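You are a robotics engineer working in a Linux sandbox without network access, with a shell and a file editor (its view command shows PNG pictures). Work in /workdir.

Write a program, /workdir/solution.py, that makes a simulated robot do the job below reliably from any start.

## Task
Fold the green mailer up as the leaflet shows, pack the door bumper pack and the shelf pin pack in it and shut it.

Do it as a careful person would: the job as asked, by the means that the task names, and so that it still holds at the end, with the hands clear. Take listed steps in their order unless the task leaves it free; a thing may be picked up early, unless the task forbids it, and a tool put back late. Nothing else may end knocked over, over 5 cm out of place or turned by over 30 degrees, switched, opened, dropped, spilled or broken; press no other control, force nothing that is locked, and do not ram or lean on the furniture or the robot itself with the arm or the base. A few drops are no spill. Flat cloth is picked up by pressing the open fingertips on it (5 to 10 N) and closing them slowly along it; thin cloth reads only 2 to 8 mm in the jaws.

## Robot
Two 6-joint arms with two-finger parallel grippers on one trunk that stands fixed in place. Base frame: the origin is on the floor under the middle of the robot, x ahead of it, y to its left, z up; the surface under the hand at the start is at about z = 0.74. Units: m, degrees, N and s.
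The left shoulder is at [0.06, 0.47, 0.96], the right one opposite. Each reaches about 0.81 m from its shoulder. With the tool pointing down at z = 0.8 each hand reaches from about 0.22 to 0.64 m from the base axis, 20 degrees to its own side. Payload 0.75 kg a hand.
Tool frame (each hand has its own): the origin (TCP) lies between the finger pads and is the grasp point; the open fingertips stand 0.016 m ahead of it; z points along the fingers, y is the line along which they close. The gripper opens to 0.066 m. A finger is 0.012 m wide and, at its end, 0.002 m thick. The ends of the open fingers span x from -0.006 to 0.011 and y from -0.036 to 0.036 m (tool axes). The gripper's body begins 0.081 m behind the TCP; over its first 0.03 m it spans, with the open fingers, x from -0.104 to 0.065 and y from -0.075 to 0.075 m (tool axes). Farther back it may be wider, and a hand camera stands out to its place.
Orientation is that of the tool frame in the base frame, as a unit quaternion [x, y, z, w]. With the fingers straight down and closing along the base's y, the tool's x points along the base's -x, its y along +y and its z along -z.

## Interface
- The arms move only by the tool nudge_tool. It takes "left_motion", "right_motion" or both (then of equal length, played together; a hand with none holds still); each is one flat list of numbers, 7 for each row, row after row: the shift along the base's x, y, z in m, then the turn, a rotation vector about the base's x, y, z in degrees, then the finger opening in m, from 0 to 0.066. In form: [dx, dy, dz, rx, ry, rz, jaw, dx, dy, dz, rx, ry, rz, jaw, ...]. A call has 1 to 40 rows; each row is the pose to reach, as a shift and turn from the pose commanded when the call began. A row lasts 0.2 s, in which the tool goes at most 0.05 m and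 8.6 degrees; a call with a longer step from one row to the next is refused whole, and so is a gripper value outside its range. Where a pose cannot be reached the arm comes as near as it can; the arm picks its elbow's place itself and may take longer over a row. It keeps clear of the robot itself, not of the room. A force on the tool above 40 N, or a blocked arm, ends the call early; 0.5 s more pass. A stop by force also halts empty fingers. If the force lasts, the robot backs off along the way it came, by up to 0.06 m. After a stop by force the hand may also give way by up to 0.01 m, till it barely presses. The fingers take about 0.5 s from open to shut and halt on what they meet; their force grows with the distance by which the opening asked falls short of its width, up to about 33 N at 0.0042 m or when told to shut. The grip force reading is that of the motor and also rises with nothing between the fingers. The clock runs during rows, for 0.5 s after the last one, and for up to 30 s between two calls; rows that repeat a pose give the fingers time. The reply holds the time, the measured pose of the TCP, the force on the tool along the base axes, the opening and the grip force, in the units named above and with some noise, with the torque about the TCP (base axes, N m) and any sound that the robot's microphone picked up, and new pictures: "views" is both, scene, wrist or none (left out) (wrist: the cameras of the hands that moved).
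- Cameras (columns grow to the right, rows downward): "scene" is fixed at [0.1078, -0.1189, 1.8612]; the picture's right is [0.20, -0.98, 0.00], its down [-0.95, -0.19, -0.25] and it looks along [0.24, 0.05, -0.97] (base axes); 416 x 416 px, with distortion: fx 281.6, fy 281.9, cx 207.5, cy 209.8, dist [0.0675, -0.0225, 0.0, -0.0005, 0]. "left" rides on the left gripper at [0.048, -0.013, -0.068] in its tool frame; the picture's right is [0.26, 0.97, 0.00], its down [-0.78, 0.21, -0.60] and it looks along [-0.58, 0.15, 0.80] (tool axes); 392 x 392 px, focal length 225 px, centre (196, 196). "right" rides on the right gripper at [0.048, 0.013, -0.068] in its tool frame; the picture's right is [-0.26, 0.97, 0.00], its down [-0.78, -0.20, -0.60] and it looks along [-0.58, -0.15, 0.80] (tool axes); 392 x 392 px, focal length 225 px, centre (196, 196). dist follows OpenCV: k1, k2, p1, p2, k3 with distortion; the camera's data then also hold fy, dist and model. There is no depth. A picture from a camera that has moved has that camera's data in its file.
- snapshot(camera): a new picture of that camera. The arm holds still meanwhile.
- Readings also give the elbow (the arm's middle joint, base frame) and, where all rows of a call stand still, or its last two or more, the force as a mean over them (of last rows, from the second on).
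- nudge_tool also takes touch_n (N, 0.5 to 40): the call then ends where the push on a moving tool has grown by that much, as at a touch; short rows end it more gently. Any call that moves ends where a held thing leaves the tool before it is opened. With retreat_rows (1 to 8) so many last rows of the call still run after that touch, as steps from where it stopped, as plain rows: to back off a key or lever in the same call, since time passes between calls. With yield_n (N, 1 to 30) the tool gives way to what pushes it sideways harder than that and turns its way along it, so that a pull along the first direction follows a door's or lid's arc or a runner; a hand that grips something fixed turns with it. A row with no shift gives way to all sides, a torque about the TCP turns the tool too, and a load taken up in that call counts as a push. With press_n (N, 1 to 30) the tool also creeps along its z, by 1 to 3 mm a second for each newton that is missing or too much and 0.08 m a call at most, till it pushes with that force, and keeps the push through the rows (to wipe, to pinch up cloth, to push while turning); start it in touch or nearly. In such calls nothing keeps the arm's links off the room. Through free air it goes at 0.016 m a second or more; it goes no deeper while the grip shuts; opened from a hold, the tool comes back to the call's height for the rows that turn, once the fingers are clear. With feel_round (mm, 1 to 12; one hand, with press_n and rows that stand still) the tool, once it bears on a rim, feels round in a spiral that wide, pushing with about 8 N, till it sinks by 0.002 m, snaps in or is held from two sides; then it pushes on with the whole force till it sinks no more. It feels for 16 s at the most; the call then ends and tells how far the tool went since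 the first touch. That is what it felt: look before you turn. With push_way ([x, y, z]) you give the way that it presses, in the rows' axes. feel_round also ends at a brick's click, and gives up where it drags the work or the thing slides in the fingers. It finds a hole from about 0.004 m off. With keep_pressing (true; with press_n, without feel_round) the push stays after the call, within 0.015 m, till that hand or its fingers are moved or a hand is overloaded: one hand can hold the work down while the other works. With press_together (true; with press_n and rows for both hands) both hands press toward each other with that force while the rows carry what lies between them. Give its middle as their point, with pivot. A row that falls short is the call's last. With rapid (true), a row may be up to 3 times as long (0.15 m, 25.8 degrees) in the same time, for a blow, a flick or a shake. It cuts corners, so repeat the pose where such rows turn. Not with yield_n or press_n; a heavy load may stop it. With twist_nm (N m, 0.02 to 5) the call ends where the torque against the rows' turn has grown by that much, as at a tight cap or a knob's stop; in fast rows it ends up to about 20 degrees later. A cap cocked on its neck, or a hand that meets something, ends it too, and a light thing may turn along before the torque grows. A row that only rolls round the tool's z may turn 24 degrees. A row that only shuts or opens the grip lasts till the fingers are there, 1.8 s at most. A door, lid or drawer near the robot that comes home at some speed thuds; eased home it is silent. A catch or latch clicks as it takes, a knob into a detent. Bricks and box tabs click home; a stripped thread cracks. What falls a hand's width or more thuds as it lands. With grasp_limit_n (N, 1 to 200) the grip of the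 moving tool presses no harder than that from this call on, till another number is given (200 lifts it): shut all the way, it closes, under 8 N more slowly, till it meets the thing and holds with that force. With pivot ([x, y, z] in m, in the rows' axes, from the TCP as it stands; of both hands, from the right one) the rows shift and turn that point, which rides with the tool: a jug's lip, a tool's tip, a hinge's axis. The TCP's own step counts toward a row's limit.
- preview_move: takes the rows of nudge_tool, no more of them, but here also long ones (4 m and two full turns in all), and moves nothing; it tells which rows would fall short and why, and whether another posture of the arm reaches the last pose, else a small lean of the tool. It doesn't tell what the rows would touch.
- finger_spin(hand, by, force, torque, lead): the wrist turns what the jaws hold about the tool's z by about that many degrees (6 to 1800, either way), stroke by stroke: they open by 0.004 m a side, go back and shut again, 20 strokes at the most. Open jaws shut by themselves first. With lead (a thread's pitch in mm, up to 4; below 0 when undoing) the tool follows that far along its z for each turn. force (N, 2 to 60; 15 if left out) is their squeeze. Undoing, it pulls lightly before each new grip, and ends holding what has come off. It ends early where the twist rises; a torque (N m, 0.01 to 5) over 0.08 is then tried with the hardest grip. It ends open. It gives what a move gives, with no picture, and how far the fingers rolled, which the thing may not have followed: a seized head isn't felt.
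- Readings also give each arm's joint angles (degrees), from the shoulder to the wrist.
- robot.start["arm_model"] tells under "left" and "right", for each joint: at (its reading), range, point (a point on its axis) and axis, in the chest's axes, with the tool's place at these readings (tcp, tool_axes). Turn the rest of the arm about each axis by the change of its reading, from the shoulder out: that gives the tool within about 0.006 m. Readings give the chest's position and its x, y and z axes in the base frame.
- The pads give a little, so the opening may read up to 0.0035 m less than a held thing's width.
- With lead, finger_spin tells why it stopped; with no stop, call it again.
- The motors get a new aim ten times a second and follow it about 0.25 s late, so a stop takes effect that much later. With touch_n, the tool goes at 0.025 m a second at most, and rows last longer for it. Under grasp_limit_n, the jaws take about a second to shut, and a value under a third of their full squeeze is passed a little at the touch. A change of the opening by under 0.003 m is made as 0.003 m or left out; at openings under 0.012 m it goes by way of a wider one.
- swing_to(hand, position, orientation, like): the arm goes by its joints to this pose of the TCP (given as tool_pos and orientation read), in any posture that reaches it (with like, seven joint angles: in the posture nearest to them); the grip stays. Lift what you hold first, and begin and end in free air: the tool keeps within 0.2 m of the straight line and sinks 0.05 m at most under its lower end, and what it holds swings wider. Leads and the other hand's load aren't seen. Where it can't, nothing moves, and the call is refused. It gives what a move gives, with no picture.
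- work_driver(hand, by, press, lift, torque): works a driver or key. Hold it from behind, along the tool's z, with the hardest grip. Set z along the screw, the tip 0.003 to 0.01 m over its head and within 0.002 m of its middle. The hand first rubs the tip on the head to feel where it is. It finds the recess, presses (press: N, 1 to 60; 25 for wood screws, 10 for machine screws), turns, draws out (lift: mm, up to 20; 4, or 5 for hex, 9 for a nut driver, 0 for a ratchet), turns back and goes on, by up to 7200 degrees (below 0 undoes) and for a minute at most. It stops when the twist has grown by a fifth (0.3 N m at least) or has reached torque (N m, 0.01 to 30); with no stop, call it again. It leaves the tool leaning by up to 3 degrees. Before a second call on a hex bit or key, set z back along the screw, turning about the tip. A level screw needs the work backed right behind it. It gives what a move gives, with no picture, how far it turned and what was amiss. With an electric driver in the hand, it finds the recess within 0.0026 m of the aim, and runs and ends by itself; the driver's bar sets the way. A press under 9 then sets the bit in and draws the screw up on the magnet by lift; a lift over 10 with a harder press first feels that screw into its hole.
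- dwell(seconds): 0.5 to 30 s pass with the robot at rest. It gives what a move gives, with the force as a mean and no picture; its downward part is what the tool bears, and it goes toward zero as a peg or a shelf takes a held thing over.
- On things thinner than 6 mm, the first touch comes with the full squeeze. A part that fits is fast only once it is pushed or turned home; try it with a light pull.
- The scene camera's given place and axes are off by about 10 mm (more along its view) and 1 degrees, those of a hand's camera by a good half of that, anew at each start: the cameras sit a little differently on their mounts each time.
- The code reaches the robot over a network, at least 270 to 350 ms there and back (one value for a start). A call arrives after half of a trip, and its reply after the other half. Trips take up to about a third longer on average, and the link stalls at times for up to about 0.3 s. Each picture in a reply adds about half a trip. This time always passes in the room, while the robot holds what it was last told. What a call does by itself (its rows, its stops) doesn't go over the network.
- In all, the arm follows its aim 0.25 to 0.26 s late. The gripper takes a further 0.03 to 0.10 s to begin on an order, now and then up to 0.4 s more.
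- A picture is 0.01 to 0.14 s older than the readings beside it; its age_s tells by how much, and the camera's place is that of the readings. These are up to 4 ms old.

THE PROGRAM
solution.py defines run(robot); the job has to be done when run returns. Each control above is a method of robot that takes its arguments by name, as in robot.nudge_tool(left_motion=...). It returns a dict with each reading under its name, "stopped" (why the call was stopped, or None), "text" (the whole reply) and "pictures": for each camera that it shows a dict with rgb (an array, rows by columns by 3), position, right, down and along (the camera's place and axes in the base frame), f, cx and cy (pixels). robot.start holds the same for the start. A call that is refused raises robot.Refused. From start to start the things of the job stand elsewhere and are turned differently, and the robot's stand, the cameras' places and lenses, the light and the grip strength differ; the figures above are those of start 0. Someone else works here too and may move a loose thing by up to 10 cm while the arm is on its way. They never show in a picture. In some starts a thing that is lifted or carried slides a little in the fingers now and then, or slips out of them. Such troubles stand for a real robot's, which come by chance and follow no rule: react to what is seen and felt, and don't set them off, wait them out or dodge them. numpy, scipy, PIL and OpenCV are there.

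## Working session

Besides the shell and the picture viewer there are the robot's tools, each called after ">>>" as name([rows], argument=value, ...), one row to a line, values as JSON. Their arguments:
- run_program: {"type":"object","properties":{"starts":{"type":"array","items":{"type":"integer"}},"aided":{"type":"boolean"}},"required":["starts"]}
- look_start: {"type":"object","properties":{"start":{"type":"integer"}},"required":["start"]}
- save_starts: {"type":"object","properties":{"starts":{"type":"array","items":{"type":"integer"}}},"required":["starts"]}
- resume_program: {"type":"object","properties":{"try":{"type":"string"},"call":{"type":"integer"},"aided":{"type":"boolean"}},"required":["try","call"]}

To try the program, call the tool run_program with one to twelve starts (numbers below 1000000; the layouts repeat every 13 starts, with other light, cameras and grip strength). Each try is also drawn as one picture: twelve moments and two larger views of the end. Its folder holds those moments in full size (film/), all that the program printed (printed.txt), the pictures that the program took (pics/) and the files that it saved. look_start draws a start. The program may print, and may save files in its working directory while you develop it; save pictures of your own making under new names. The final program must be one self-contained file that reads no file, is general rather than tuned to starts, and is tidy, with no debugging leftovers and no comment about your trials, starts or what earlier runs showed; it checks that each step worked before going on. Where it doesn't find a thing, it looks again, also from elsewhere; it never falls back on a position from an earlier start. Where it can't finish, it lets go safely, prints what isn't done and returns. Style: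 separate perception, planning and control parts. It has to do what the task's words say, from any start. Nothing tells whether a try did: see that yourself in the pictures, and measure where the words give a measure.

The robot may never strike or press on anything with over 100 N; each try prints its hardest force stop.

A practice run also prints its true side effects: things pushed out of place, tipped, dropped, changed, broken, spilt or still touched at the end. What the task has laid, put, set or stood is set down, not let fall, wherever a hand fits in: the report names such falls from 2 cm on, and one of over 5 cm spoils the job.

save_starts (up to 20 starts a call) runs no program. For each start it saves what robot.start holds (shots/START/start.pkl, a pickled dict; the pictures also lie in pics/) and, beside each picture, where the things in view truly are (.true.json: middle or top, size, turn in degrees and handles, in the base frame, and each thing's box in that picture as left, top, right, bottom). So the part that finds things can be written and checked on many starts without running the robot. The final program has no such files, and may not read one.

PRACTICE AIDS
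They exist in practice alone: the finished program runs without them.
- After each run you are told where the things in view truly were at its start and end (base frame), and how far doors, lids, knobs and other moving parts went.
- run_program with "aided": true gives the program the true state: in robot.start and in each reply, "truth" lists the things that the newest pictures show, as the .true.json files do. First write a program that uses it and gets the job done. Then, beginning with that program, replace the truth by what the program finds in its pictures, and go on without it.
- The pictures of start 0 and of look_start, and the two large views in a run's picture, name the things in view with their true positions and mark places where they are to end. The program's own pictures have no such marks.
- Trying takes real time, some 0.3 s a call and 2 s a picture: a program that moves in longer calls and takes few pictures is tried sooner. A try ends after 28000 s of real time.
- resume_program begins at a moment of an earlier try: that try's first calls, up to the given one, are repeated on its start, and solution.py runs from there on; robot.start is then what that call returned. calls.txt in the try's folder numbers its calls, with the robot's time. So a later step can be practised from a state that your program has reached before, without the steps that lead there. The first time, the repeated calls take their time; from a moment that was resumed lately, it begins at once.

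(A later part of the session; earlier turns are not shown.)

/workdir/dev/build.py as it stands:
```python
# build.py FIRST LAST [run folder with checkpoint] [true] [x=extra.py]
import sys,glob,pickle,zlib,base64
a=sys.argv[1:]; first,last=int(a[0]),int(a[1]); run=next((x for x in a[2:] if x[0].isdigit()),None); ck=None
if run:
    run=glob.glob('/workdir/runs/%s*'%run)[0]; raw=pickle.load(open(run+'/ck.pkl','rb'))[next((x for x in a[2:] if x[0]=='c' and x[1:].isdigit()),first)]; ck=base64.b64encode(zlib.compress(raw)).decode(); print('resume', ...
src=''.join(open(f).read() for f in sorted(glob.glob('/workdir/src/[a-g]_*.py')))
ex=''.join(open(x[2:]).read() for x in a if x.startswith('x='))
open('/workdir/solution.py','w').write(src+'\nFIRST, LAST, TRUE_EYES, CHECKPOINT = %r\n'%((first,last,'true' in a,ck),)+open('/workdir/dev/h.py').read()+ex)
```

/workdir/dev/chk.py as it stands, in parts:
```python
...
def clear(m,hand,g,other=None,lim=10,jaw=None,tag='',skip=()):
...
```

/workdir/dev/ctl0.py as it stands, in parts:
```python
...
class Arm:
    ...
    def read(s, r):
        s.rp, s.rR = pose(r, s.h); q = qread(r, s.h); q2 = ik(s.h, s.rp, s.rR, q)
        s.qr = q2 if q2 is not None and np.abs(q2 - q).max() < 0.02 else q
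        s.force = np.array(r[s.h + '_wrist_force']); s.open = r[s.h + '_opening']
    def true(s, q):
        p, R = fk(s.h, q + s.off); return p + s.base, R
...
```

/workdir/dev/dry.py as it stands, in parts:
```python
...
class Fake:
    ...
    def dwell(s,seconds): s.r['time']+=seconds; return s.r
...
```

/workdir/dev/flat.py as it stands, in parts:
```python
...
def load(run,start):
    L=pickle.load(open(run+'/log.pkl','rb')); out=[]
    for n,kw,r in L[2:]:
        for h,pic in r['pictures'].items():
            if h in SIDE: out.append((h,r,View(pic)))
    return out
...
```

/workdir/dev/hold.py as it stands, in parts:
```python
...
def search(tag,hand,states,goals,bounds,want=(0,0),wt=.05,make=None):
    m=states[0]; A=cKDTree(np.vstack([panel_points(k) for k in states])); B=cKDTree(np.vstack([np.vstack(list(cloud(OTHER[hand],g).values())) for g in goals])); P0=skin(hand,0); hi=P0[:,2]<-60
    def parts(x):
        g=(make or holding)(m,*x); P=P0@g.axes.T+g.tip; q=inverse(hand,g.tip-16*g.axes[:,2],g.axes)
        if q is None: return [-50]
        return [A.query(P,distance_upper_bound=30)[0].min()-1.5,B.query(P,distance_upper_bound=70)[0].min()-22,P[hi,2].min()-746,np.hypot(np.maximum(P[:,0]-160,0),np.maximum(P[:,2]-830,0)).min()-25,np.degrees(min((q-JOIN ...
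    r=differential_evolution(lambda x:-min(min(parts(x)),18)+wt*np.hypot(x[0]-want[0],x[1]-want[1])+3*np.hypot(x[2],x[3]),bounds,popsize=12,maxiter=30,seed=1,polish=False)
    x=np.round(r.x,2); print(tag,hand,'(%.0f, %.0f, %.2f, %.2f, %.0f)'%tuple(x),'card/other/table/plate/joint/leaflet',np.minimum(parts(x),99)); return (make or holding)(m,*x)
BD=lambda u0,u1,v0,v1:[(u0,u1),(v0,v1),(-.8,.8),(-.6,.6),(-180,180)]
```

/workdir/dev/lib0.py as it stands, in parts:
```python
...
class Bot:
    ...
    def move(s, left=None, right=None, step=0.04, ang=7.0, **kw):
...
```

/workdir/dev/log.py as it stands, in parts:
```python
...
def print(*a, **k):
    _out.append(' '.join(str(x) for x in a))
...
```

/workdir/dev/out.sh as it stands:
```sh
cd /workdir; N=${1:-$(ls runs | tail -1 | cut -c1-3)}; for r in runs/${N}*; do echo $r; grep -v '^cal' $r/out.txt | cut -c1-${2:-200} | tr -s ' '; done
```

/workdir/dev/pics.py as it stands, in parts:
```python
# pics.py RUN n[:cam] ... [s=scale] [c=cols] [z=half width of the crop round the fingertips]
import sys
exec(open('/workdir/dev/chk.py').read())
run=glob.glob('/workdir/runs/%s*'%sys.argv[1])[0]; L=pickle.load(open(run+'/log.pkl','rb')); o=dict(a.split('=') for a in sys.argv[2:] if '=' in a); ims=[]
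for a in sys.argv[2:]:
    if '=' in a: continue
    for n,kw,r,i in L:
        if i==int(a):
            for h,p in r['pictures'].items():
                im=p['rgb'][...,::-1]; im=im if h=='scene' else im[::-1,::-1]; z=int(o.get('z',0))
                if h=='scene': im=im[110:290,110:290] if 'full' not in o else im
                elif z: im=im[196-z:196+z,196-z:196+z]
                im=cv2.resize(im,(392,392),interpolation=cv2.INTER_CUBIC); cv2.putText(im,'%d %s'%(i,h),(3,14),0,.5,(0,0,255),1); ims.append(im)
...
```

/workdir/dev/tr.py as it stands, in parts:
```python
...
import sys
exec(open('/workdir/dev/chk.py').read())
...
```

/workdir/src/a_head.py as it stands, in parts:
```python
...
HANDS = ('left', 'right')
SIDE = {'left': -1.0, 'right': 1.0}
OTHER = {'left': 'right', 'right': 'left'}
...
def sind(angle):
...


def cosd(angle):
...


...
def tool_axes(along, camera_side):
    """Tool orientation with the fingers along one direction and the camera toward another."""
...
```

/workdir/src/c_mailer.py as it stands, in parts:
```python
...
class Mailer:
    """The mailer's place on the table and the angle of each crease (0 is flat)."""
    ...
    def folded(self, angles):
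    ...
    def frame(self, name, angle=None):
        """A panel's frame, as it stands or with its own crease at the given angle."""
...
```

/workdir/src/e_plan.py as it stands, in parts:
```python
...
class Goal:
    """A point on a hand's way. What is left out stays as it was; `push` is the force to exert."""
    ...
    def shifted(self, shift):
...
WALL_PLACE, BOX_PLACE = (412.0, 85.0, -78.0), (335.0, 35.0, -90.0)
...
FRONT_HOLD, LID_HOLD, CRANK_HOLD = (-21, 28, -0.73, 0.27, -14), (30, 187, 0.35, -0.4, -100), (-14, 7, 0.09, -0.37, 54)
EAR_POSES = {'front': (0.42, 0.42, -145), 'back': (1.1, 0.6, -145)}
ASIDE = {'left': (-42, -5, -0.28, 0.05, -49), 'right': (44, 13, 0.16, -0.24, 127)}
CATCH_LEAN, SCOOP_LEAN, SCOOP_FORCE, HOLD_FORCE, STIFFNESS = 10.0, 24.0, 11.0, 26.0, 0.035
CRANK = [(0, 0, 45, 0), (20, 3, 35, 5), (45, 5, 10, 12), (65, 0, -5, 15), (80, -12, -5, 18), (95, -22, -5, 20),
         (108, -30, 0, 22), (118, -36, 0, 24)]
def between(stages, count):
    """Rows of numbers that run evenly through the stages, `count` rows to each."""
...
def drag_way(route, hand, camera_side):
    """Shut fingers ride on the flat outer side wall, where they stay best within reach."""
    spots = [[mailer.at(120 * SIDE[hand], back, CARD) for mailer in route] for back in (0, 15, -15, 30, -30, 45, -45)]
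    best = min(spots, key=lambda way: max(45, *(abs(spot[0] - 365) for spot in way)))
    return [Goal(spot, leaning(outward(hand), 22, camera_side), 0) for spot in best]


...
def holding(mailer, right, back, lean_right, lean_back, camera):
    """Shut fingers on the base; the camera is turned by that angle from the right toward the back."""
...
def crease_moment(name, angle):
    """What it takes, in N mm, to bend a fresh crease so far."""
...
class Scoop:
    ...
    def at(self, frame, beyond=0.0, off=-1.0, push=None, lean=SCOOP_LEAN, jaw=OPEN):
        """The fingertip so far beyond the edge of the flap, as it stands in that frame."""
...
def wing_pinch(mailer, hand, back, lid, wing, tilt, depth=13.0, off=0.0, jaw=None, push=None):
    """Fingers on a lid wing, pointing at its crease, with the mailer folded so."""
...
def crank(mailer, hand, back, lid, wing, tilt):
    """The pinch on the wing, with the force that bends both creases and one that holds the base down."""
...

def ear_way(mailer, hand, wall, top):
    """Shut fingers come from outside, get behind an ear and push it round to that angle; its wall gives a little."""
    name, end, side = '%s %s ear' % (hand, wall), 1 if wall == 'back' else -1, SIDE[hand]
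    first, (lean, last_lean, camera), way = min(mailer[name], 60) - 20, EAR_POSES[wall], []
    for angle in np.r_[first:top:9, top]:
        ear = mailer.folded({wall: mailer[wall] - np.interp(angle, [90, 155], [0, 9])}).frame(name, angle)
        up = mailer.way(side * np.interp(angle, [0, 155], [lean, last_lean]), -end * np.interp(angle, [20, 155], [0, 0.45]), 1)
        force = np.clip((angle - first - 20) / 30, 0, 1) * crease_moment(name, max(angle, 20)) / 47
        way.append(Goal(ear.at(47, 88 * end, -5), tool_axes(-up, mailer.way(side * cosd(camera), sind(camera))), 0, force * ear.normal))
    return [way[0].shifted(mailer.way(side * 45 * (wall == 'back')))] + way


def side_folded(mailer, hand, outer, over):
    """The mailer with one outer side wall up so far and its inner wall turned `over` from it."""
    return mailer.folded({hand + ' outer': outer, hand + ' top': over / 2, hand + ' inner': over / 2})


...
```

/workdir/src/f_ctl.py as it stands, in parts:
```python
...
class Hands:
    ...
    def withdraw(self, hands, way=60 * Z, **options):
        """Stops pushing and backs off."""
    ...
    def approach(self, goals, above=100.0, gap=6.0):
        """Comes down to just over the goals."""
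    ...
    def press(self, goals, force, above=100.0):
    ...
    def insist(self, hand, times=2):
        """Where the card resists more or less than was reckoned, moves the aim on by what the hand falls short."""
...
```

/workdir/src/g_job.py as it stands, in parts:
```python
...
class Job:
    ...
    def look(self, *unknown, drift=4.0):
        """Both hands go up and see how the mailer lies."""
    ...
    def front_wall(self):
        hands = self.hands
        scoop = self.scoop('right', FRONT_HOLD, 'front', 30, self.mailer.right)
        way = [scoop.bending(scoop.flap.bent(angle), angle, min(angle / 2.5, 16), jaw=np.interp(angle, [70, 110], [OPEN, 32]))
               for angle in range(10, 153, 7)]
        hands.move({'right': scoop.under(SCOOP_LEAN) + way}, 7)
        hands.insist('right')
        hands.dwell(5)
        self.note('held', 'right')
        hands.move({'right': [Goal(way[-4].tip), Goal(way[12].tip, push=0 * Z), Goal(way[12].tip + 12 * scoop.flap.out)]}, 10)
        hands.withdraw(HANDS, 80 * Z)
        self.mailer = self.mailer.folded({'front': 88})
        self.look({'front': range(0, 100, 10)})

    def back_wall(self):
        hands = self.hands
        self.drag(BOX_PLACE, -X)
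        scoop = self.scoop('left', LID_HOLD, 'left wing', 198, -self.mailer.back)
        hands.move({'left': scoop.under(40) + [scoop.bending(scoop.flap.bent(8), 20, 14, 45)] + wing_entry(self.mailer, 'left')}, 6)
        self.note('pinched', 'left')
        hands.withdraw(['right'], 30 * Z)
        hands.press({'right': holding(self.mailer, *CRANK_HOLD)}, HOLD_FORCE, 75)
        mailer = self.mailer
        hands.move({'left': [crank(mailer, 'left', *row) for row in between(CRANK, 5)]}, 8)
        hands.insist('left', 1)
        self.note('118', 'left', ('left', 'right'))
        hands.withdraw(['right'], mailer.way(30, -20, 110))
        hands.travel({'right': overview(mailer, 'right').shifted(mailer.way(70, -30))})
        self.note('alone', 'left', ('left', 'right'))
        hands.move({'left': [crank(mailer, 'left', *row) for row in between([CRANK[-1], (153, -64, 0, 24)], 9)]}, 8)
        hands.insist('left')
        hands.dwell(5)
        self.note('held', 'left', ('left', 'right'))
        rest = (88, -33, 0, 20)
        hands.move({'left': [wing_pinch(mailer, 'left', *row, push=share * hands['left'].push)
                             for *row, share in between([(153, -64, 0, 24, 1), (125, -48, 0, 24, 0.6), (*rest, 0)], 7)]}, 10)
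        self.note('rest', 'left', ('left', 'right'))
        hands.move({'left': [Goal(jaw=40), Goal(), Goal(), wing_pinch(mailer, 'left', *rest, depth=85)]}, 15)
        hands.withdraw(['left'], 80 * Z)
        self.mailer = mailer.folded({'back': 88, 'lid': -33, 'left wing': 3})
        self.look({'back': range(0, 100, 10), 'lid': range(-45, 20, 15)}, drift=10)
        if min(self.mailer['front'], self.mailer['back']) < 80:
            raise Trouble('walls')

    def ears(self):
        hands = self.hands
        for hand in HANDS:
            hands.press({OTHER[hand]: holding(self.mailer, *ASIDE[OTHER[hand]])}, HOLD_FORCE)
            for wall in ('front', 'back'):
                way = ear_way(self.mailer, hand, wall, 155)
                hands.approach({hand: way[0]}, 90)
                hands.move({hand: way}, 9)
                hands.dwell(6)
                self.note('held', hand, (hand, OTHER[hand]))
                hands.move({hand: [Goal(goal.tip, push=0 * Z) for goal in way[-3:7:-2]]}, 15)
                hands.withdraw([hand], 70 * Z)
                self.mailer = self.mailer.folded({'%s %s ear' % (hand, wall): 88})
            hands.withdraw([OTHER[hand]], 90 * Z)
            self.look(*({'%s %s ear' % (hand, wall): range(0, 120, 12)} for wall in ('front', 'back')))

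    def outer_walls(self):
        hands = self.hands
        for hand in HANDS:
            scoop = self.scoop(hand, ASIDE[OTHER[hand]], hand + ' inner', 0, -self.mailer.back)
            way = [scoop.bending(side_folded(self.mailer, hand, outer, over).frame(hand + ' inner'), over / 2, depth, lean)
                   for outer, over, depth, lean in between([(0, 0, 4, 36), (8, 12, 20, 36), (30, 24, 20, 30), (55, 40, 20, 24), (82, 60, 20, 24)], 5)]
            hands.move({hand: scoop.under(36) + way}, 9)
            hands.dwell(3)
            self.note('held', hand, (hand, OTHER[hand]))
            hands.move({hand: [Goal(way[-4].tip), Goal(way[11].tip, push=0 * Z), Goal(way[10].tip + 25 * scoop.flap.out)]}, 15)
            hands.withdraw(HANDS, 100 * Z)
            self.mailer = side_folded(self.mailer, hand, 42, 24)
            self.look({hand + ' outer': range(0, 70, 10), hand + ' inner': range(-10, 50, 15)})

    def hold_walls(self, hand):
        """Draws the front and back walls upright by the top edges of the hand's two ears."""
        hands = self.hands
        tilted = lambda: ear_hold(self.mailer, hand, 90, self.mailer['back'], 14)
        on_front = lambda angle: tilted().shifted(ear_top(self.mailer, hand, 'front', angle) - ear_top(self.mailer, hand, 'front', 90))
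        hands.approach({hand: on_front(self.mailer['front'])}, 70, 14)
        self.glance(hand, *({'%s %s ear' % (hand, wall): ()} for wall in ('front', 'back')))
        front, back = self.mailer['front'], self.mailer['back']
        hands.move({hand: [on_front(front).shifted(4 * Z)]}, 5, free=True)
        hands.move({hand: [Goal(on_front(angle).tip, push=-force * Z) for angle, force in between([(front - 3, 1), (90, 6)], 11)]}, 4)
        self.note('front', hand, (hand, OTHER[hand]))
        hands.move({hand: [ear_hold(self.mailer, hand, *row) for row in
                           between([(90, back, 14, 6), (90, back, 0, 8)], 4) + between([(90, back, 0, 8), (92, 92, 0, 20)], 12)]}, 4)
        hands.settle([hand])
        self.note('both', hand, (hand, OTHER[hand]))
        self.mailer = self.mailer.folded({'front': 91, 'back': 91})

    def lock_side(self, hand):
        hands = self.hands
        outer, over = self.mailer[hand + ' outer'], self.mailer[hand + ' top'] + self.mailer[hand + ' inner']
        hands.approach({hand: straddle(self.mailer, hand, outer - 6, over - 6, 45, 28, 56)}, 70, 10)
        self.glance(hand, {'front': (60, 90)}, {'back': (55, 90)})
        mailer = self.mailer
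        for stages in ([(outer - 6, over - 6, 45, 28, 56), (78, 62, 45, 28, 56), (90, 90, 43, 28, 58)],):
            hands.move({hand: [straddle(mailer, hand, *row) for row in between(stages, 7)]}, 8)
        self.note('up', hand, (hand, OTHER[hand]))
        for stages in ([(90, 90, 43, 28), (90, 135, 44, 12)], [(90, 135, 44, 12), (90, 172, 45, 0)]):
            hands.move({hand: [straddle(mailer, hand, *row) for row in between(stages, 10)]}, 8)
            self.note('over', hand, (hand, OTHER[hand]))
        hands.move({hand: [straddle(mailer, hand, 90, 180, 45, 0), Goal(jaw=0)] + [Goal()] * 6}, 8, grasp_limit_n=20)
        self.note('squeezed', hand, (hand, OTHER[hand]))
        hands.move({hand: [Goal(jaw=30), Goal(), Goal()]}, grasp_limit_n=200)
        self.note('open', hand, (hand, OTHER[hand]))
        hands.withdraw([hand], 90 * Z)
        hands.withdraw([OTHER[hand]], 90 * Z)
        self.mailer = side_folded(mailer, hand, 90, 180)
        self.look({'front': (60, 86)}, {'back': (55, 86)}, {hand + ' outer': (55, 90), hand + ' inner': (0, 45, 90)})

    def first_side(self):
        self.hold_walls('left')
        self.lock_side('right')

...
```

```bash
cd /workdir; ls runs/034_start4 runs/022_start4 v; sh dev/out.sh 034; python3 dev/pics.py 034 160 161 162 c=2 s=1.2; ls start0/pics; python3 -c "
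import json;d=json.load(open('shots/4/pics/000_scene.true.json'))
for t in (d if isinstance(d,list) else d.get('things',d)): print(str(t)[:330])
" | head -40
```

```text
runs/022_start4:
calls.txt
ck.pkl
film.png
log.pkl
looks.pkl
out.txt
printed.txt
solution.py

runs/034_start4:
calls.txt
ck.pkl
film.png
log.pkl
looks.pkl
out.txt
printed.txt
solution.py

v:
d.png
m.png
o.png
p.png
s0.png
scenes.png
runs/034_start4
== step 3 fold the front wall call 73 t 193
81 SEEN @413 86 -80.2 | err 0.5 -0.1 -0.3 
87 SEEN @413 86 -80.1 front=17 | err 0.4 -0.2 -0.2 
92 held @413 86 -79.7 front=152 lfe=-50 rfe=-50 | miss [ 4.4 -1.3 -0.6] F [ 6.8 -9.3 7.6] op 31.5
97 SEEN @414 87 -79.9 front=89 | err 1.1 0.6 -0.0 lfe+26 rfe+26
== step 4 fold the back wall call 97 t 258
107 SEEN @358 47 -86.8 front=88 | err 1.0 0.8 -0.0 lfe+26 rfe+26
117 SEEN @341 36 -89.0 front=88 | err 1.1 0.8 -0.0 lfe+26 rfe+26
125 SEEN @340 37 -89.4 front=88 lw=-2 | err 0.4 2.4 -0.6 lfe+26 rfe+26
131 SEEN @340 37 -89.3 front=88 lw=29 | err 0.1 1.7 -0.5 lfe+26 rfe+26
133 pinched @340 35 -89.0 lw=45 | miss [-1.1 2.9 2.4] F [-1.2 -0.4 2.1] op 1.8
143 118 @340 35 -89.0 front=90 back=136 lid=-59 lfe=-26 lbe=-4 lw=-2 rbe=-4 | miss [-2.3 -2.3 -3.6] F [-7.1 -3.4 15.8] op 2.2
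148 alone @342 33 -88.8 front=90 back=140 lid=-61 lfe=-26 lbe=-9 rbe=-9 | miss [-0.1 -6.1 -6.8] F [-3.2 -4. 13.3] op 2.0
154 held @343 33 -88.8 front=90 back=160 lid=-69 lfe=-26 lbe=-71 rbe=-71 | miss [ 5.1 -0.6 6. ] F [ 2.6 1.1 12.4] op 2.0
157 rest @358 23 -82.0 front=90 back=92 lid=-38 lfe=-26 lbe=-38 lw=-6 rbe=-38 | miss [-0.9 -1.1 -0.6] F [-0.9 -2.2 1.2] op 1.8
162 SEEN @359 24 -82.0 front=88 back=88 lid=-37 lw=7 | err 1.3 0.8 -0.2 lfe+26 lbe+38 rfe+26 rbe+38
== end call 162 t 424
000_left.json
000_left.png
000_right.json
000_right.png
000_scene.json
000_scene.png
{'name': 'green mailer', 'centre': [0.334, 0.038, 0.741], 'size': [0.206, 0.128, 0.003], 'yaw': -94.0, 'tilt': 0, 'foot_top_z': [0.74, 0.743], 'box': [165, 196, 229, 241]}
{'name': 'door bumper pack', 'centre': [0.454, -0.21, 0.749], 'size': [0.09, 0.05, 0.018], 'yaw': 110.0, 'tilt': 0, 'foot_top_z': [0.74, 0.758], 'box': [259, 173, 286, 192]}
{'name': 'green mailer inside', 'top': [0.338, 0.038, 0.743], 'size': [0.162, 0.101], 'yaw': -94.0}
{'name': 'shelf pin pack', 'centre': [0.48, 0.357, 0.749], 'size': [0.075, 0.045, 0.018], 'yaw': -172.0, 'tilt': 0, 'foot_top_z': [0.74, 0.758]}
{'name': 'green mailer right outer wall', 'centre': [0.323, -0.097, 0.741], 'moves': 'turns', 'axis': [-1.0, 0.08, 0.0], 'pivot': [0.326, -0.065, 0.741], 'now': 0.0, 'shut_open': [90.0, 0.0], 'box': [226, 208, 248, 243]}
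{'name': 'green mailer right wall top', 'centre': [0.321, -0.131, 0.741], 'moves': 'turns', 'axis': [-1.0, 0.08, 0.0], 'pivot': [0.321, -0.128, 0.741], 'now': 0.0, 'shut_open': [90.0, 0.0], 'box': [245, 209, 249, 241]}
{'name': 'green mailer right back ear', 'centre': [0.418, -0.098, 0.741], 'handles': [[0.412, -0.12, 0.741]], 'moves': 'turns', 'axis': [-1.0, 0.08, 0.0], 'pivot': [0.422, -0.069, 0.741], 'now': 0.0, 'shut_open': [90.0, 0.0]}
{'name': 'green mailer right inner wall', 'centre': [0.318, -0.166, 0.741], 'handles': [[0.316, -0.189, 0.741]], 'moves': 'turns', 'axis': [-1.0, 0.08, 0.0], 'pivot': [0.32, -0.135, 0.741], 'now': 0.0, 'shut_open': [90.0, 0.0], 'box': [247, 209, 267, 243]}
{'name': 'green mailer right front ear', 'centre': [0.23, -0.083, 0.741], 'handles': [[0.232, -0.107, 0.741]], 'moves': 'turns', 'axis': [-1.0, 0.08, 0.0], 'pivot': [0.23, -0.054, 0.741], 'now': -0.0, 'shut_open': [90.0, 0.0], 'box': [223, 241, 243, 259]}
{'name': 'green mailer back wall', 'centre': [0.429, 0.031, 0.741], 'moves': 'turns', 'axis': [-0.08, -1.0, 0.0], 'pivot': [0.397, 0.033, 0.741], 'now': -0.0, 'shut_open': [90.0, 0.0], 'box': [170, 179, 226, 200]}
{'name': 'green mailer front wall', 'centre': [0.239, 0.045, 0.741], 'moves': 'turns', 'axis': [0.08, 1.0, 0.0], 'pivot': [0.27, 0.043, 0.741], 'now': 0.0, 'shut_open': [90.0, 0.0], 'box': [163, 234, 226, 259]}
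{'name': 'green mailer left wall top', 'centre': [0.347, 0.207, 0.741], 'moves': 'turns', 'axis': [1.0, -0.08, 0.0], 'pivot': [0.346, 0.204, 0.741], 'now': 0.0, 'shut_open': [90.0, 0.0], 'box': [144, 196, 151, 231]}
{'name': 'green mailer right lid wing', 'centre': [0.515, -0.092, 0.741], 'handles': [[0.527, -0.115, 0.741]], 'moves': 'turns', 'axis': [-1.0, 0.08, 0.0], 'pivot': [0.514, -0.068, 0.741], 'now': 0.0, 'shut_open': [90.0, 0.0], 'box': [228, 151, 235, 181]}
{'name': 'green mailer left inner wall', 'centre': [0.349, 0.241, 0.741], 'handles': [[0.351, 0.265, 0.741]], 'moves': 'turns', 'axis': [1.0, -0.08, 0.0], 'pivot': [0.347, 0.211, 0.741], 'now': 0.0, 'shut_open': [90.0, 0.0], 'box': [125, 195, 148, 231]}
{'name': 'green mailer left outer wall', 'centre': [0.344, 0.173, 0.741], 'moves': 'turns', 'axis': [1.0, -0.08, 0.0], 'pivot': [0.342, 0.141, 0.741], 'now': 0.0, 'shut_open': [90.0, 0.0], 'box': [146, 194, 169, 234]}
{'name': 'green mailer lid', 'centre': [0.523, 0.023, 0.741], 'moves': 'turns', 'axis': [-0.08, -1.0, 0.0], 'pivot': [0.46, 0.028, 0.741], 'now': -0.0, 'shut_open': [90.0, 0.0], 'box': [174, 144, 231, 184]}
```

View /workdir/v/m.png

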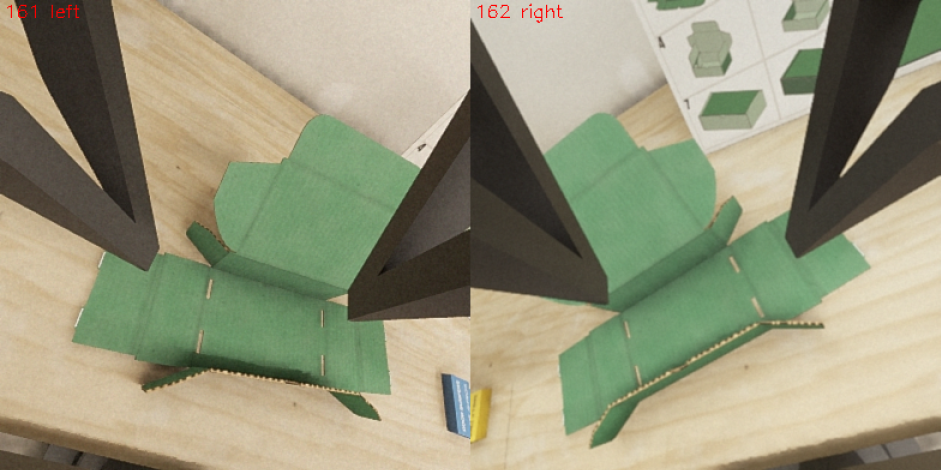

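```bash
cd /workdir; cat > /tmp/s1.py <<'E'
exec(open('dev/hold.py').read())
EAR_POSES.update(front=(0.2,0.4,90),back=(1.1,0.9,-60))
m0=Mailer(*BOX_PLACE,{'front':90,'back':88,'lid':-38,**{h+' front ear':-26 for h in HANDS},**{h+' back ear':-38 for h in HANDS}})
# holder on the flap while the back wall is overfolded
S=[m0.folded({'back':b,'lid':l,'left back ear':e,'right back ear':e}) for b,l,e in ((118,-36,0),(135,-50,-5),(155,-65,-60),(88,-38,-38))]
G=[wing_pinch(m0,'left',b,l,0,24,jaw=0) for b,l in ((118,-36),(155,-65))]
search('flap','right',[s for s in S[:]],G,BD(185,220,-45,20),(200,-10)) if 0 else None
for cam in (90,-90,180,0):
    g=holding(m0,200,-15,.4,0,cam)
    for s in S[2:]: clear(s,'right',g,G[1],tag='flap %d'%cam,skip=('right inner',))
for hand in HANDS:
    W=[g for w in ('back','front') for g in ear_way(m0,hand,w,155)]
    for w in ('back','front'):
        way=ear_way(m0,hand,w,155)
        for i in (0,1,8,15,len(way)-1): clear(m0,hand,way[i],tag='%s %d'%(w,i),skip=('%s %s ear'%(hand,w),))
    o=OTHER[hand]; s=SIDE[o]
    st=[m0.folded({o+' front ear':a,o+' back ear':b}) for a,b in ((-26,-38),(90,90))]
    search('ears',o,st,W[::2],BD(*sorted((s*20,s*85)),-35,35),(s*50,0),.02)
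E
time python3 /tmp/s1.py
```

```text
flap 90 r r344 UNREACHABLE [ 41  27 122  46  23 179] 
flap 90 r r344 UNREACHABLE [ 41  27 122  46  23 179] 
flap -90 r r344  [ 41  27 122  46  23  -1] 
flap -90 r r344  [ 41  27 122  46  23  -1] 
flap 180 r r344  [ 41  27 122  46  23  89] 
flap 180 r r344  [ 41  27 122  46  23  89] 
flap 0 r r344  [ 41  27 122  46  23 -91] 
flap 0 r r344  [ 41  27 122  46  23 -91] 
back 0 l r401  [ 16  38 108  74  48 -65] 
back 1 l r416  [ 22  40 105  76  45 -61] rail/left wing 9
back 8 l r368  [ 21  34 117  82  44 -71] 
back 15 l r321  [ 30  29 127 104  35 -87] 
back 25 l r349  [  44   31  121  137   21 -110] 
front 0 l r316  [  57   18  128   15   25 -136] 
front 1 l r316  [  57   18  128   15   25 -136] 
front 8 l r327  [  48   20  126   19   27 -149] 
front 15 l r395  [  41   29  110   30   42 -163] 
front 24 l r436  [  44   36   99   39   54 -167] 
ears right (48, -4, 0.06, -0.12, -143) card/other/table/plate/joint/leaflet [12.3 13.5 54.2 66.3 16.7 99. ]
back 0 r r426  [ 25  41 102  77  43 -59] 
back 1 r r447  [ 30  43  96  77  41 -53] rail/right wing 9
back 8 r r398  [ 30  37 109  85  40 -64] 
back 15 r r361  [ 40  33 118 106  29 -79] 
back 25 r r400  [  51   36  109  136   13 -103] 
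front 0 r r377  [  63   25  114   10   31 -126] 
front 1 r r377  [  63   25  114   10   31 -126] 
front 8 r r382  [  55   26  113   14   31 -137] 
front 15 r r444  [  48   35   97   27   46 -153] 
front 24 r r487  [  50   43   84   38   58 -157] 
ears left (-66, 12, 0.18, -0.16, -6) card/other/table/plate/joint/leaflet [13.8 12.6 49.5 69.3 13.5 99. ]
real	0m18.989s
user	0m18.327s
sys	0m0.084s
```

```bash
cd /workdir; python3 - <<'E'
import re
p='src/e_plan.py'; s=open(p).read()
s=s.replace("EAR_POSES = {'front': (0.42, 0.42, -145), 'back': (1.1, 0.6, -145)}\nASIDE = {'left': (-42, -5, -0.28, 0.05, -49), 'right': (44, 13, 0.16, -0.24, 127)}",
"FLAP_HOLD = (200, -15, 0.4, 0, -90)\nEAR_POSES = {'front': (0.2, 0.4, 45), 'back': (1.1, 0.9, -60)}\nASIDE = {'left': (-66, 12, 0.18, -0.16, -6), 'right': (48, -4, 0.06, -0.12, -143)}")
a=s.index('def ear_way'); b=s.index('def side_folded')
s=s[:a]+'''def ear_push(mailer, hand, wall, angle, share):
    """Shut fingers behind an ear at that angle, with that share of the force that bends it so far. Its wall gives."""
    name, end, side = '%s %s ear' % (hand, wall), 1 if wall == 'back' else -1, SIDE[hand]
    lean, last_lean, camera = EAR_POSES[wall]
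    ear = mailer.folded({wall: mailer[wall] - share * np.interp(angle, [90, 155], [0, 9])}).frame(name, angle)
    up = mailer.way(side * np.interp(angle, [0, 155], [lean, last_lean]), -end * np.interp(angle, [20, 155], [0, 0.45]), 1)
    return Goal(ear.at(47, 88 * end, -5), tool_axes(-up, mailer.way(side * cosd(camera), sind(camera))), 0,
                share * crease_moment(name, max(angle, 20)) / 47 * ear.normal)


def ear_way(mailer, hand, wall, top):
    """Comes from outside, gets behind an ear and pushes it round to that angle."""
    first = min(mailer['%s %s ear' % (hand, wall)], 60) - 20
    way = [ear_push(mailer, hand, wall, angle, np.clip((angle - first - 20) / 30, 0, 1)) for angle in np.r_[first:top:9, top]]
    return [way[0].shifted(mailer.way(SIDE[hand] * 45 * (wall == 'back' and first < 0)))] + way


'''+s[b:]
open(p,'w').write(s)
p='src/g_job.py'; s=open(p).read()
s=s.replace("""        self.mailer = self.mailer.folded({'front': 88})
""","""        self.mailer = self.mailer.folded({'front': 88, 'left front ear': -26, 'right front ear': -26})
""")
a=s.index("        hands.insist('left', 1)\n        self.note('118'"); b=s.index("    def outer_walls")
s=s[:a]+'''        self.note('118', 'left', ('left', 'right'))
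        hands.withdraw(['right'], mailer.way(30, -20, 110))
        hands.press({'right': holding(mailer, *FLAP_HOLD)}, HOLD_FORCE)
        hands.move({'left': [crank(mailer, 'left', *row) for row in between([CRANK[-1], (153, -64, 0, 24)], 9)]}, 8)
        hands.dwell(3)
        self.note('153', 'left', ('left', 'right'))
        hands.insist('left', 1)
        hands.dwell(4)
        self.note('held', 'left', ('left', 'right'))
        rest = (88, -38, 0, 20)
        hands.move({'left': [wing_pinch(mailer, 'left', *row, push=share * hands['left'].push)
                             for *row, share in between([(153, -64, 0, 24, 1), (125, -51, 0, 24, 0.6), (*rest, 0)], 7)]}, 10)
        hands.move({'left': [Goal(jaw=40), Goal(), Goal(), wing_pinch(mailer, 'left', *rest, depth=85)]}, 15)
        hands.withdraw(HANDS, 80 * Z)
        self.mailer = mailer.folded({'back': 88, 'lid': -38, 'left wing': 3, 'left back ear': -38, 'right back ear': -38})
        self.look({'back': range(0, 100, 10), 'lid': range(-45, 20, 15)}, drift=10)

    def ears(self):
        hands = self.hands
        for hand in HANDS:
            hands.press({OTHER[hand]: holding(self.mailer, *ASIDE[OTHER[hand]])}, HOLD_FORCE)
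            for wall in ('back', 'front'):
                way = ear_way(self.mailer, hand, wall, 157)
                hands.approach({hand: way[0]}, 90)
                hands.move({hand: way}, 9)
                hands.dwell(6)
                self.note('held', hand, (hand, OTHER[hand]))
                hands.move({hand: [ear_push(self.mailer, hand, wall, *row) for row in between([(157, 1), (90, 0), (60, 0)], 4)]}, 15)
                hands.withdraw([hand], self.mailer.way(SIDE[hand] * 20, 0, 70))
                self.mailer = self.mailer.folded({'%s %s ear' % (hand, wall): 90})
            hands.withdraw([OTHER[hand]], 90 * Z)
            self.look(*({'%s %s ear' % (hand, wall): range(0, 120, 12)} for wall in ('front', 'back')))

'''+s[b:]
a=s.index("    def hold_walls"); b=s.index("    def lock_side")
s=s[:a]+s[b:]
s=s.replace("        self.hold_walls('left')\n","        self.hands.press({'left': holding(self.mailer, *ASIDE['left'])}, HOLD_FORCE)\n")
open(p,'w').write(s)
E
python3 dev/build.py 3 5 022; python3 dev/dry.py 4 | tail -42
```

```text
resume 022_start4 call 73
== step 3 fold the front wall call 73 t 0
   8 front_wall hands.move({'right': scoop.under(SCOOP_LEAN) + way :: r.tip/front -1
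== step 4 fold the back wall call 90 t 52
   18 back_wall>drag hands.move(ways, 15) :: l.fing/front 3 l.tip/front -1 l.carr/lfe 2 r.fing/rfe -1 r.tip/rfe -1
   19 back_wall>drag hands.move({hand: [way[-1].shifted(-hands[hand].mi :: l.fing/front -1 l.carr/lfe 2 r.fing/rfe 2
   20 back_wall>drag hands.withdraw(HANDS, 100 * Z) :: l.fing/front -1 l.carr/lfe 2 r.fing/rfe 2 l.fing/lfe -1 l.tip/front -1
   29 back_wall hands.move({'left': scoop.under(40) + [scoop.bendi :: l.tip/lw -1 l.fing/lw -1
   30 back_wall hands.withdraw(['right'], 30 * Z) :: l.tip/lw 2
   34 back_wall hands.press({'right': holding(self.mailer, *CRANK_ :: l.tip/lw 2 r.rail/front 8
   35 back_wall hands.move({'left': [crank(mailer, 'left', *row) f :: r.rail/front 8
== step 5 fold the ears in call 131 t 181
   55 ears hands.move({hand: way}, 9) :: l.tip/lbe -1 l.fing/lbe -1
   60 ears hands.approach({hand: way[0]}, 90) :: l.fing/lfe 2
   61 ears hands.move({hand: way}, 9) :: l/PLATE 22 l.fing/lfe -1 l.tip/lfe -1 l.fing/lbe 2 HANDS 21
   62 ears hands.move({hand: [ear_push(self.mailer, hand, wal :: HANDS 23
   73 ears hands.move({hand: way}, 9) :: r.tip/rbe -1 r.fing/rbe -1
   78 ears hands.approach({hand: way[0]}, 90) :: r.fing/rfe 2
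   79 ears hands.move({hand: way}, 9) :: r/PLATE 22 r.fing/rfe -1 r.tip/rfe -1 r.fing/rbe 2 HANDS 25
   80 ears hands.move({hand: [ear_push(self.mailer, hand, wal :: HANDS 29
== end call 175 t 340
dry 83 calls 340 s
```

```bash
cd /workdir; python3 - <<'E'
p='src/e_plan.py'; s=open(p).read()
s=s.replace("for back in (0, 15, -15, 30, -30, 45, -45)]","for back in (0, 15, -15, 30, -30, 45, -45)\n             if abs(back) < 40 or route[0]['front'] < 30]")
s=s.replace("'front': (0.2, 0.4, 45)","'front': (0.2, 0.4, 70)")
open(p,'w').write(s)
E
python3 dev/build.py 3 5 022; python3 dev/dry.py 4 | tail -22
```

```text
resume 022_start4 call 73
== step 3 fold the front wall call 73 t 0
   8 front_wall hands.move({'right': scoop.under(SCOOP_LEAN) + way :: r.tip/front -1
== step 4 fold the back wall call 90 t 52
   18 back_wall>drag hands.move(ways, 15) :: l.fing/front 3 l.tip/front -1 l.carr/lfe 2 r.fing/rfe -1 r.tip/rfe -1
   19 back_wall>drag hands.move({hand: [way[-1].shifted(-hands[hand].mi :: l.fing/front -1 l.carr/lfe 2 r.fing/rfe 2
   20 back_wall>drag hands.withdraw(HANDS, 100 * Z) :: l.fing/front -1 l.carr/lfe 2 r.fing/rfe 2 l.fing/lfe -1 l.tip/front -1
   29 back_wall hands.move({'left': scoop.under(40) + [scoop.bendi :: l.tip/lw -1 l.fing/lw -1
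   30 back_wall hands.withdraw(['right'], 30 * Z) :: l.tip/lw 2
   34 back_wall hands.press({'right': holding(self.mailer, *CRANK_ :: l.tip/lw 2 r.rail/front 8
   35 back_wall hands.move({'left': [crank(mailer, 'left', *row) f :: r.rail/front 8
== step 5 fold the ears in call 131 t 181
   55 ears hands.move({hand: way}, 9) :: l.tip/lbe -1 l.fing/lbe -1
   61 ears hands.move({hand: way}, 9) :: l.fing/lfe -1 l.tip/lfe -1 HANDS 26
   62 ears hands.move({hand: [ear_push(self.mailer, hand, wal :: HANDS 28
   73 ears hands.move({hand: way}, 9) :: r.tip/rbe -1 r.fing/rbe -1
   79 ears hands.move({hand: way}, 9) :: r.fing/rfe -1 r.tip/rfe -1 HANDS 25
   80 ears hands.move({hand: [ear_push(self.mailer, hand, wal :: HANDS 29
== end call 175 t 341
dry 83 calls 341 s
```

>>> resume_program(try="022_start4", call=73, aided=true)

```text
start 4: the program ran to its end; ended at 488 s after 105 calls; force stops 1, the hardest at 44 N; side effects: spares left front ear is still touched; picture: runs/035_start4/film.png
truly, at the start (base frame, m): green mailer middle [0.334, 0.038, 0.741], turned -94.0 degrees; door bumper pack middle [0.454, -0.21, 0.749], turned 110.0 degrees; green mailer inside top [0.338, 0.038, 0.743], turned -94.0 degrees; shelf pin pack middle [0.48, 0.357, 0.749], turned -172.0 degrees; green mailer right outer wall middle [0.323, -0.097, 0.741], turned to 0.0 degrees (shut 90.0, open 0.0); green mailer right wall top middle [0.321, -0.131, 0.741], turned to 0.0 degrees (shut 90.0, open 0.0); green mailer right back ear middle [0.418, -0.098, 0.741], turned to 0.0 degrees (shut 90.0, open 0.0); green mailer right inner wall middle [0.318, -0.166, 0.741], turned to 0.0 degrees (shut 90.0, open 0.0); green mailer right front ear middle [0.23,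 -0.083, 0.741], turned to -0.0 degrees (shut 90.0, open 0.0); green mailer back wall middle [0.429, 0.031, 0.741], turned to -0.0 degrees (shut 90.0, open 0.0); green mailer front wall middle [0.239, 0.045, 0.741], turned to 0.0 degrees (shut 90.0, open 0.0); green mailer left wall top middle [0.347, 0.207, 0.741], turned to 0.0 degrees (shut 90.0, open 0.0); green mailer right lid wing middle [0.515, -0.092, 0.741], turned to 0.0 degrees (shut 90.0, open 0.0); green mailer left inner wall middle [0.349, 0.241, 0.741], turned to 0.0 degrees (shut 90.0, open 0.0); green mailer left outer wall middle [0.344, 0.173, 0.741], turned to 0.0 degrees (shut 90.0, open 0.0); green mailer lid middle [0.523, 0.023, 0.741], turned to -0.0 degrees (shut 90.0, open 0.0)
truly, at the end (base frame, m): green mailer middle [0.364, 0.019, 0.741], turned -105.0 degrees; door bumper pack middle [0.358, -0.371, 0.749], turned 1.0 degrees; green mailer inside top [0.368, 0.018, 0.743], turned -105.0 degrees; shelf pin pack middle [0.332, 0.455, 0.749], turned -179.0 degrees; green mailer left front ear middle [0.346, 0.157, 0.771], turned to 11.9 degrees (shut 90.0, open 0.0); green mailer front wall middle [0.306, 0.035, 0.772], turned to 97.4 degrees (shut 90.0, open 0.0); green mailer left outer wall middle [0.4, 0.15, 0.741], turned to 0.0 degrees (shut 90.0, open 0.0); green mailer back wall middle [0.43, 0.002, 0.773], turned to 82.6 degrees (shut 90.0, open 0.0); green mailer left wall top middle [0.409, 0.183, 0.742], turned to 1.2 degrees (shut 90.0, open 0.0); green mailer right outer wall middle [0.329, -0.111, 0.742], turned to 0.7 degrees (shut 90.0, open 0.0); green mailer left inner wall middle [0.418, 0.216, 0.742], turned to 0.0 degrees (shut 90.0, open 0.0); green mailer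 right front ear middle [0.26, -0.081, 0.773], turned to -30.2 degrees (shut 90.0, open 0.0); green mailer left back ear middle [0.428, 0.103, 0.775], turned to 96.0 degrees (shut 90.0, open 0.0); green mailer right wall top middle [0.32, -0.144, 0.742], turned to 0.2 degrees (shut 90.0, open 0.0); green mailer lid middle [0.478, -0.012, 0.846], turned to -39.9 degrees (shut 90.0, open 0.0); green mailer right inner wall middle [0.311, -0.178, 0.743], turned to 0.2 degrees (shut 90.0, open 0.0)
truly, parts that move: green mailer right outer wall turns from 90 (shut) to 0 (open) degrees: 0 at the start, -1.1 to 0.7 on the way, 0.7 at the end; green mailer right wall top turns from 90 (shut) to 0 (open) degrees: 0 at the start, -0.2 to 0.4 on the way, 0.2 at the end; green mailer right back ear turns from 90 (shut) to 0 (open) degrees: 0 at the start, -64.9 to 0.1 on the way, -33.2 at the end; green mailer right inner wall turns from 90 (shut) to 0 (open) degrees: 0 at the start, 0 to 0.4 on the way, 0.2 at the end; green mailer right front ear turns from 90 (shut) to 0 (open) degrees: -0 at the start, -58.2 to -0 on the way, -30.2 at the end; green mailer back wall turns from 90 (shut) to 0 (open) degrees: -0 at the start, -0 to 104 on the way, 82.6 at the end; green mailer front wall turns from 90 (shut) to 0 (open) degrees: 0 at the start, 0 to 154.8 on the way, 97.4 at the end; green mailer left wall top turns from 90 (shut) to 0 (open) degrees: 0 at the start, 0 to 1.3 on the way, 1.2 at the end
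y
    raise Trouble('the move was cut short: %s' % (self.reply['stopped'] or 'out of reach'))
<run_path>.Trouble: the move was cut short: stopped in row 19 (right hand): the force on the tool passed its limit at 44 N (the readings are from after the stop); the commanded pose is now the measured one
```

```bash
cd /workdir; sh dev/out.sh
```

```text
runs/035_start4
== step 3 fold the front wall call 73 t 193
81 SEEN @412 86 -80.2 | err -0.0 -0.1 -0.4 
87 SEEN @413 86 -80.0 front=16 | err -0.0 -0.1 -0.2 
92 held @413 86 -79.9 front=155 lfe=-58 rfe=-58 | miss [ 4.6 -1. -2.5] F [ 3.8 -6.5 7.9] op 31.7
97 SEEN @413 87 -79.9 front=90 lfe=-28 rfe=-28 | err 0.9 0.9 -0.1 
== step 4 fold the back wall call 97 t 258
107 SEEN @359 47 -85.1 front=89 lfe=-27 rfe=-28 | err 1.4 0.5 0.1 lfe+3
117 SEEN @340 36 -88.4 front=89 lfe=-27 rfe=-27 | err 1.4 0.7 -0.1 rfe+3
125 SEEN @339 39 -89.1 front=89 lfe=-27 lw=-3 rfe=-27 | err 0.3 3.5 -0.8 lw-3 rfe+3
131 SEEN @339 37 -88.8 front=89 lfe=-27 lw=29 rfe=-27 | err 0.1 1.7 -0.4 rfe+3
133 pinched @339 36 -88.4 lw=45 | miss [-1.2 3.2 2.3] F [-1.6 -0.9 2.7] op 1.8
142 118 @339 36 -88.3 front=91 back=100 lid=-13 lfe=-30 lw=2 rfe=-30 | miss [-1.2 11. 9.6] F [ 0.3 5.6 19. ] op 2.2
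151 153 @338 36 -88.8 lid=-64 lfe=-30 lbe=-33 rfe=-30 rbe=-33 | miss [-0.6 3.9 5.4] F [-9.2 -3.3 23.8] op 2.0
155 held @338 36 -88.8 lid=-70 lfe=-30 lbe=-65 rfe=-30 rbe=-65 | miss [-1. 0.9 1.3] F [-5.1 -2.9 12.4] op 1.8
161 SEEN @340 36 -89.0 front=89 back=86 lid=-40 lfe=-28 lbe=-33 lw=7 rfe=-27 rbe=-33 | err 1.8 0.3 -0.2 rfe+4
== step 5 fold the ears in call 161 t 428
172 held @339 36 -88.8 front=91 back=81 lid=-40 lfe=-30 lbe=162 lw=8 rfe=-30 rbe=-33 | miss [0.7 2.2 1.7] F [-1.4 -1.9 1.9] op 0.0
"solution.py", line 861, in move
 self._play({hand: [part[min(i, len(part) - 1)] for i in range(first, last)]
 ~~~~~~~~~~^^^^^^^^^^^^^^^^^^^^^^^^^^^^^^^^^^^^^^^^^^^^^^^^^^^^^^^^^^^^^^^^^
 for hand, part in rows.items()}, options if last == length else {})
 ^^^^^^^^^^^^^^^^^^^^^^^^^^^^^^^^^^^^^^^^^^^^^^^^^^^^^^^^^^^^^^^^^^^
 File "solution.py", line 925, in _play
 raise Trouble('the move was cut short: %s' % (self.reply['stopped'] or 'out of reach'))
<run_path>.Trouble: the move was cut short: stopped in row 19 (right hand): the force on the tool passed its limit at 44 N (the readings are from after the stop); the commanded pose is now the measure
```

```bash
cd /workdir; python3 dev/tr.py 035 both 162 178; tail -8 runs/035_start4/calls.txt | cut -c1-200; python3 dev/pics.py 035 171 172 c=2 s=1.1
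```

```text
162 nudge 29 l [-154. -37.6 269.5] F [1.8 1.9 0.3] op 65.8 aim [-153.6 -37.1 269.7] r [ 46.5 -1.2 102.7] F [ 4.8 -2. 0.4] op 0.0 aim [ 46.5 -1.2 102.7]
163 nudge 6 l [-154. -37.7 269.5] F [1.1 2.6 1. ] op 65.8 aim [-153.6 -37.1 269.7] r [47.1 -2.2 28.3] F [-0.8 0.9 1.3] op 0.0 aim [47.1 -2.2 28.3]
164 nudge 5 l [-154.1 -37.7 269.6] F [0.7 1. 0.2] op 65.8 aim [-153.6 -37.1 269.7] r [49. -2.2 9.1] F [ 3.8 -2.5 1.1] op 0.0 aim [49. -2.2 9.1]
165 nudge 9 l [-154.2 -37.8 269.7] F [0.8 1.7 0.7] op 65.8 aim [-153.6 -37.1 269.7] r [47.3 -2.4 4.2] F [ 0. 0.3 25.7] op 0.0 aim [47.7 -2.3 3. ]
166 nudge 27 l [-169.1 110.3 114.6] F [ 0.2 -0.4 1.7] op 0.0 aim [-169.1 110.3 114.6] r [47.3 -2.5 4.3] F [ 1.5 -0.8 24.5] op 0.0 aim [47.7 -2.3 3. ]
167 nudge 5 l [-169.7 107.2 46.7] F [-0.9 -2.2 2.5] op 0.0 aim [-169.7 107.2 46.7] r [47.2 -2.4 4.3] F [ 1.5 -1. 26.1] op 0.0 aim [47.7 -2.3 3. ]
168 nudge 5 l [-169.2 107.2 28. ] F [-1.3 -1.4 1.8] op 0.0 aim [-169.2 107.2 28. ] r [47.2 -2.4 4.2] F [ 1.1 -0.8 26.4] op 0.0 aim [47.7 -2.3 3. ]
169 nudge 30 l [-59.1 50.3 31.7] F [-2.4 -3.2 1.8] op 0.0 aim [-58.7 48.7 29.9] r [47.3 -2.4 4.2] F [ 0.3 -0.6 26. ] op 0.0 aim [47.7 -2.3 3. ]
170 dwell l [-58.1 50.9 31.6] F [-1.4 -1.9 1.9] op 0.0 r [47.3 -2.4 4.2] F [ 0.5 -0.2 27.4] op 0.0
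173 nudge 9 l [-127.7 28.3 26.6] F [-0.7 -2.2 1.9] op 0.0 aim [-127.9 29.5 27.8] r [47.3 -2.4 4.2] F [ 1. 0.2 25.4] op 0.0 aim [47.7 -2.3 3. ]
174 nudge 7 l [-147.4 28.2 97. ] F [ 1. 2.3 -2.7] op 0.0 aim [-147.4 28.2 97. ] r [47.3 -2.4 4.2] F [ 0.9 -0.5 27.3] op 0.0 aim [47.7 -2.3 3. ]
175 nudge 25 l [-128.6 -100. 114.3] F [ 0.8 0.2 -2.5] op 0.0 aim [-128.6 -100. 114.3] r [47.3 -2.4 4.2] F [ 0.4 -0.9 26. ] op 0.0 aim [47.7 -2.3 3. ]
176 nudge 5 l [-127.6 -99.7 48.7] F [-0.2 0.2 1.5] op 0.0 aim [-127.6 -99.7 48.7] r [47.3 -2.4 4.2] F [ 0.1 -0.9 26.8] op 0.0 aim [47.7 -2.3 3. ]
177 nudge 5 l [-127.8 -100.8 30.6] F [1.1 1.2 1.4] op 0.0 aim [-127.8 -100.8 30.6] r [47.3 -2.4 4.2] F [ 0.6 0.3 26.2] op 0.0 aim [47.7 -2.3 3. ]
178 nudge 25 l [-128. -8.6 21.5] F [ 2.3 2.9 -1.7] op 0.0 r [61.5 13.7 6.4] F [ 1.9 -0.8 0.3] op 0.0
171 468.1 s snapshot
172 468.6 s snapshot
173 471.4 s nudge_tool
174 473.7 s nudge_tool
175 479.5 s nudge_tool
176 481.3 s nudge_tool
177 483.1 s nudge_tool
178 487.7 s nudge_tool
```

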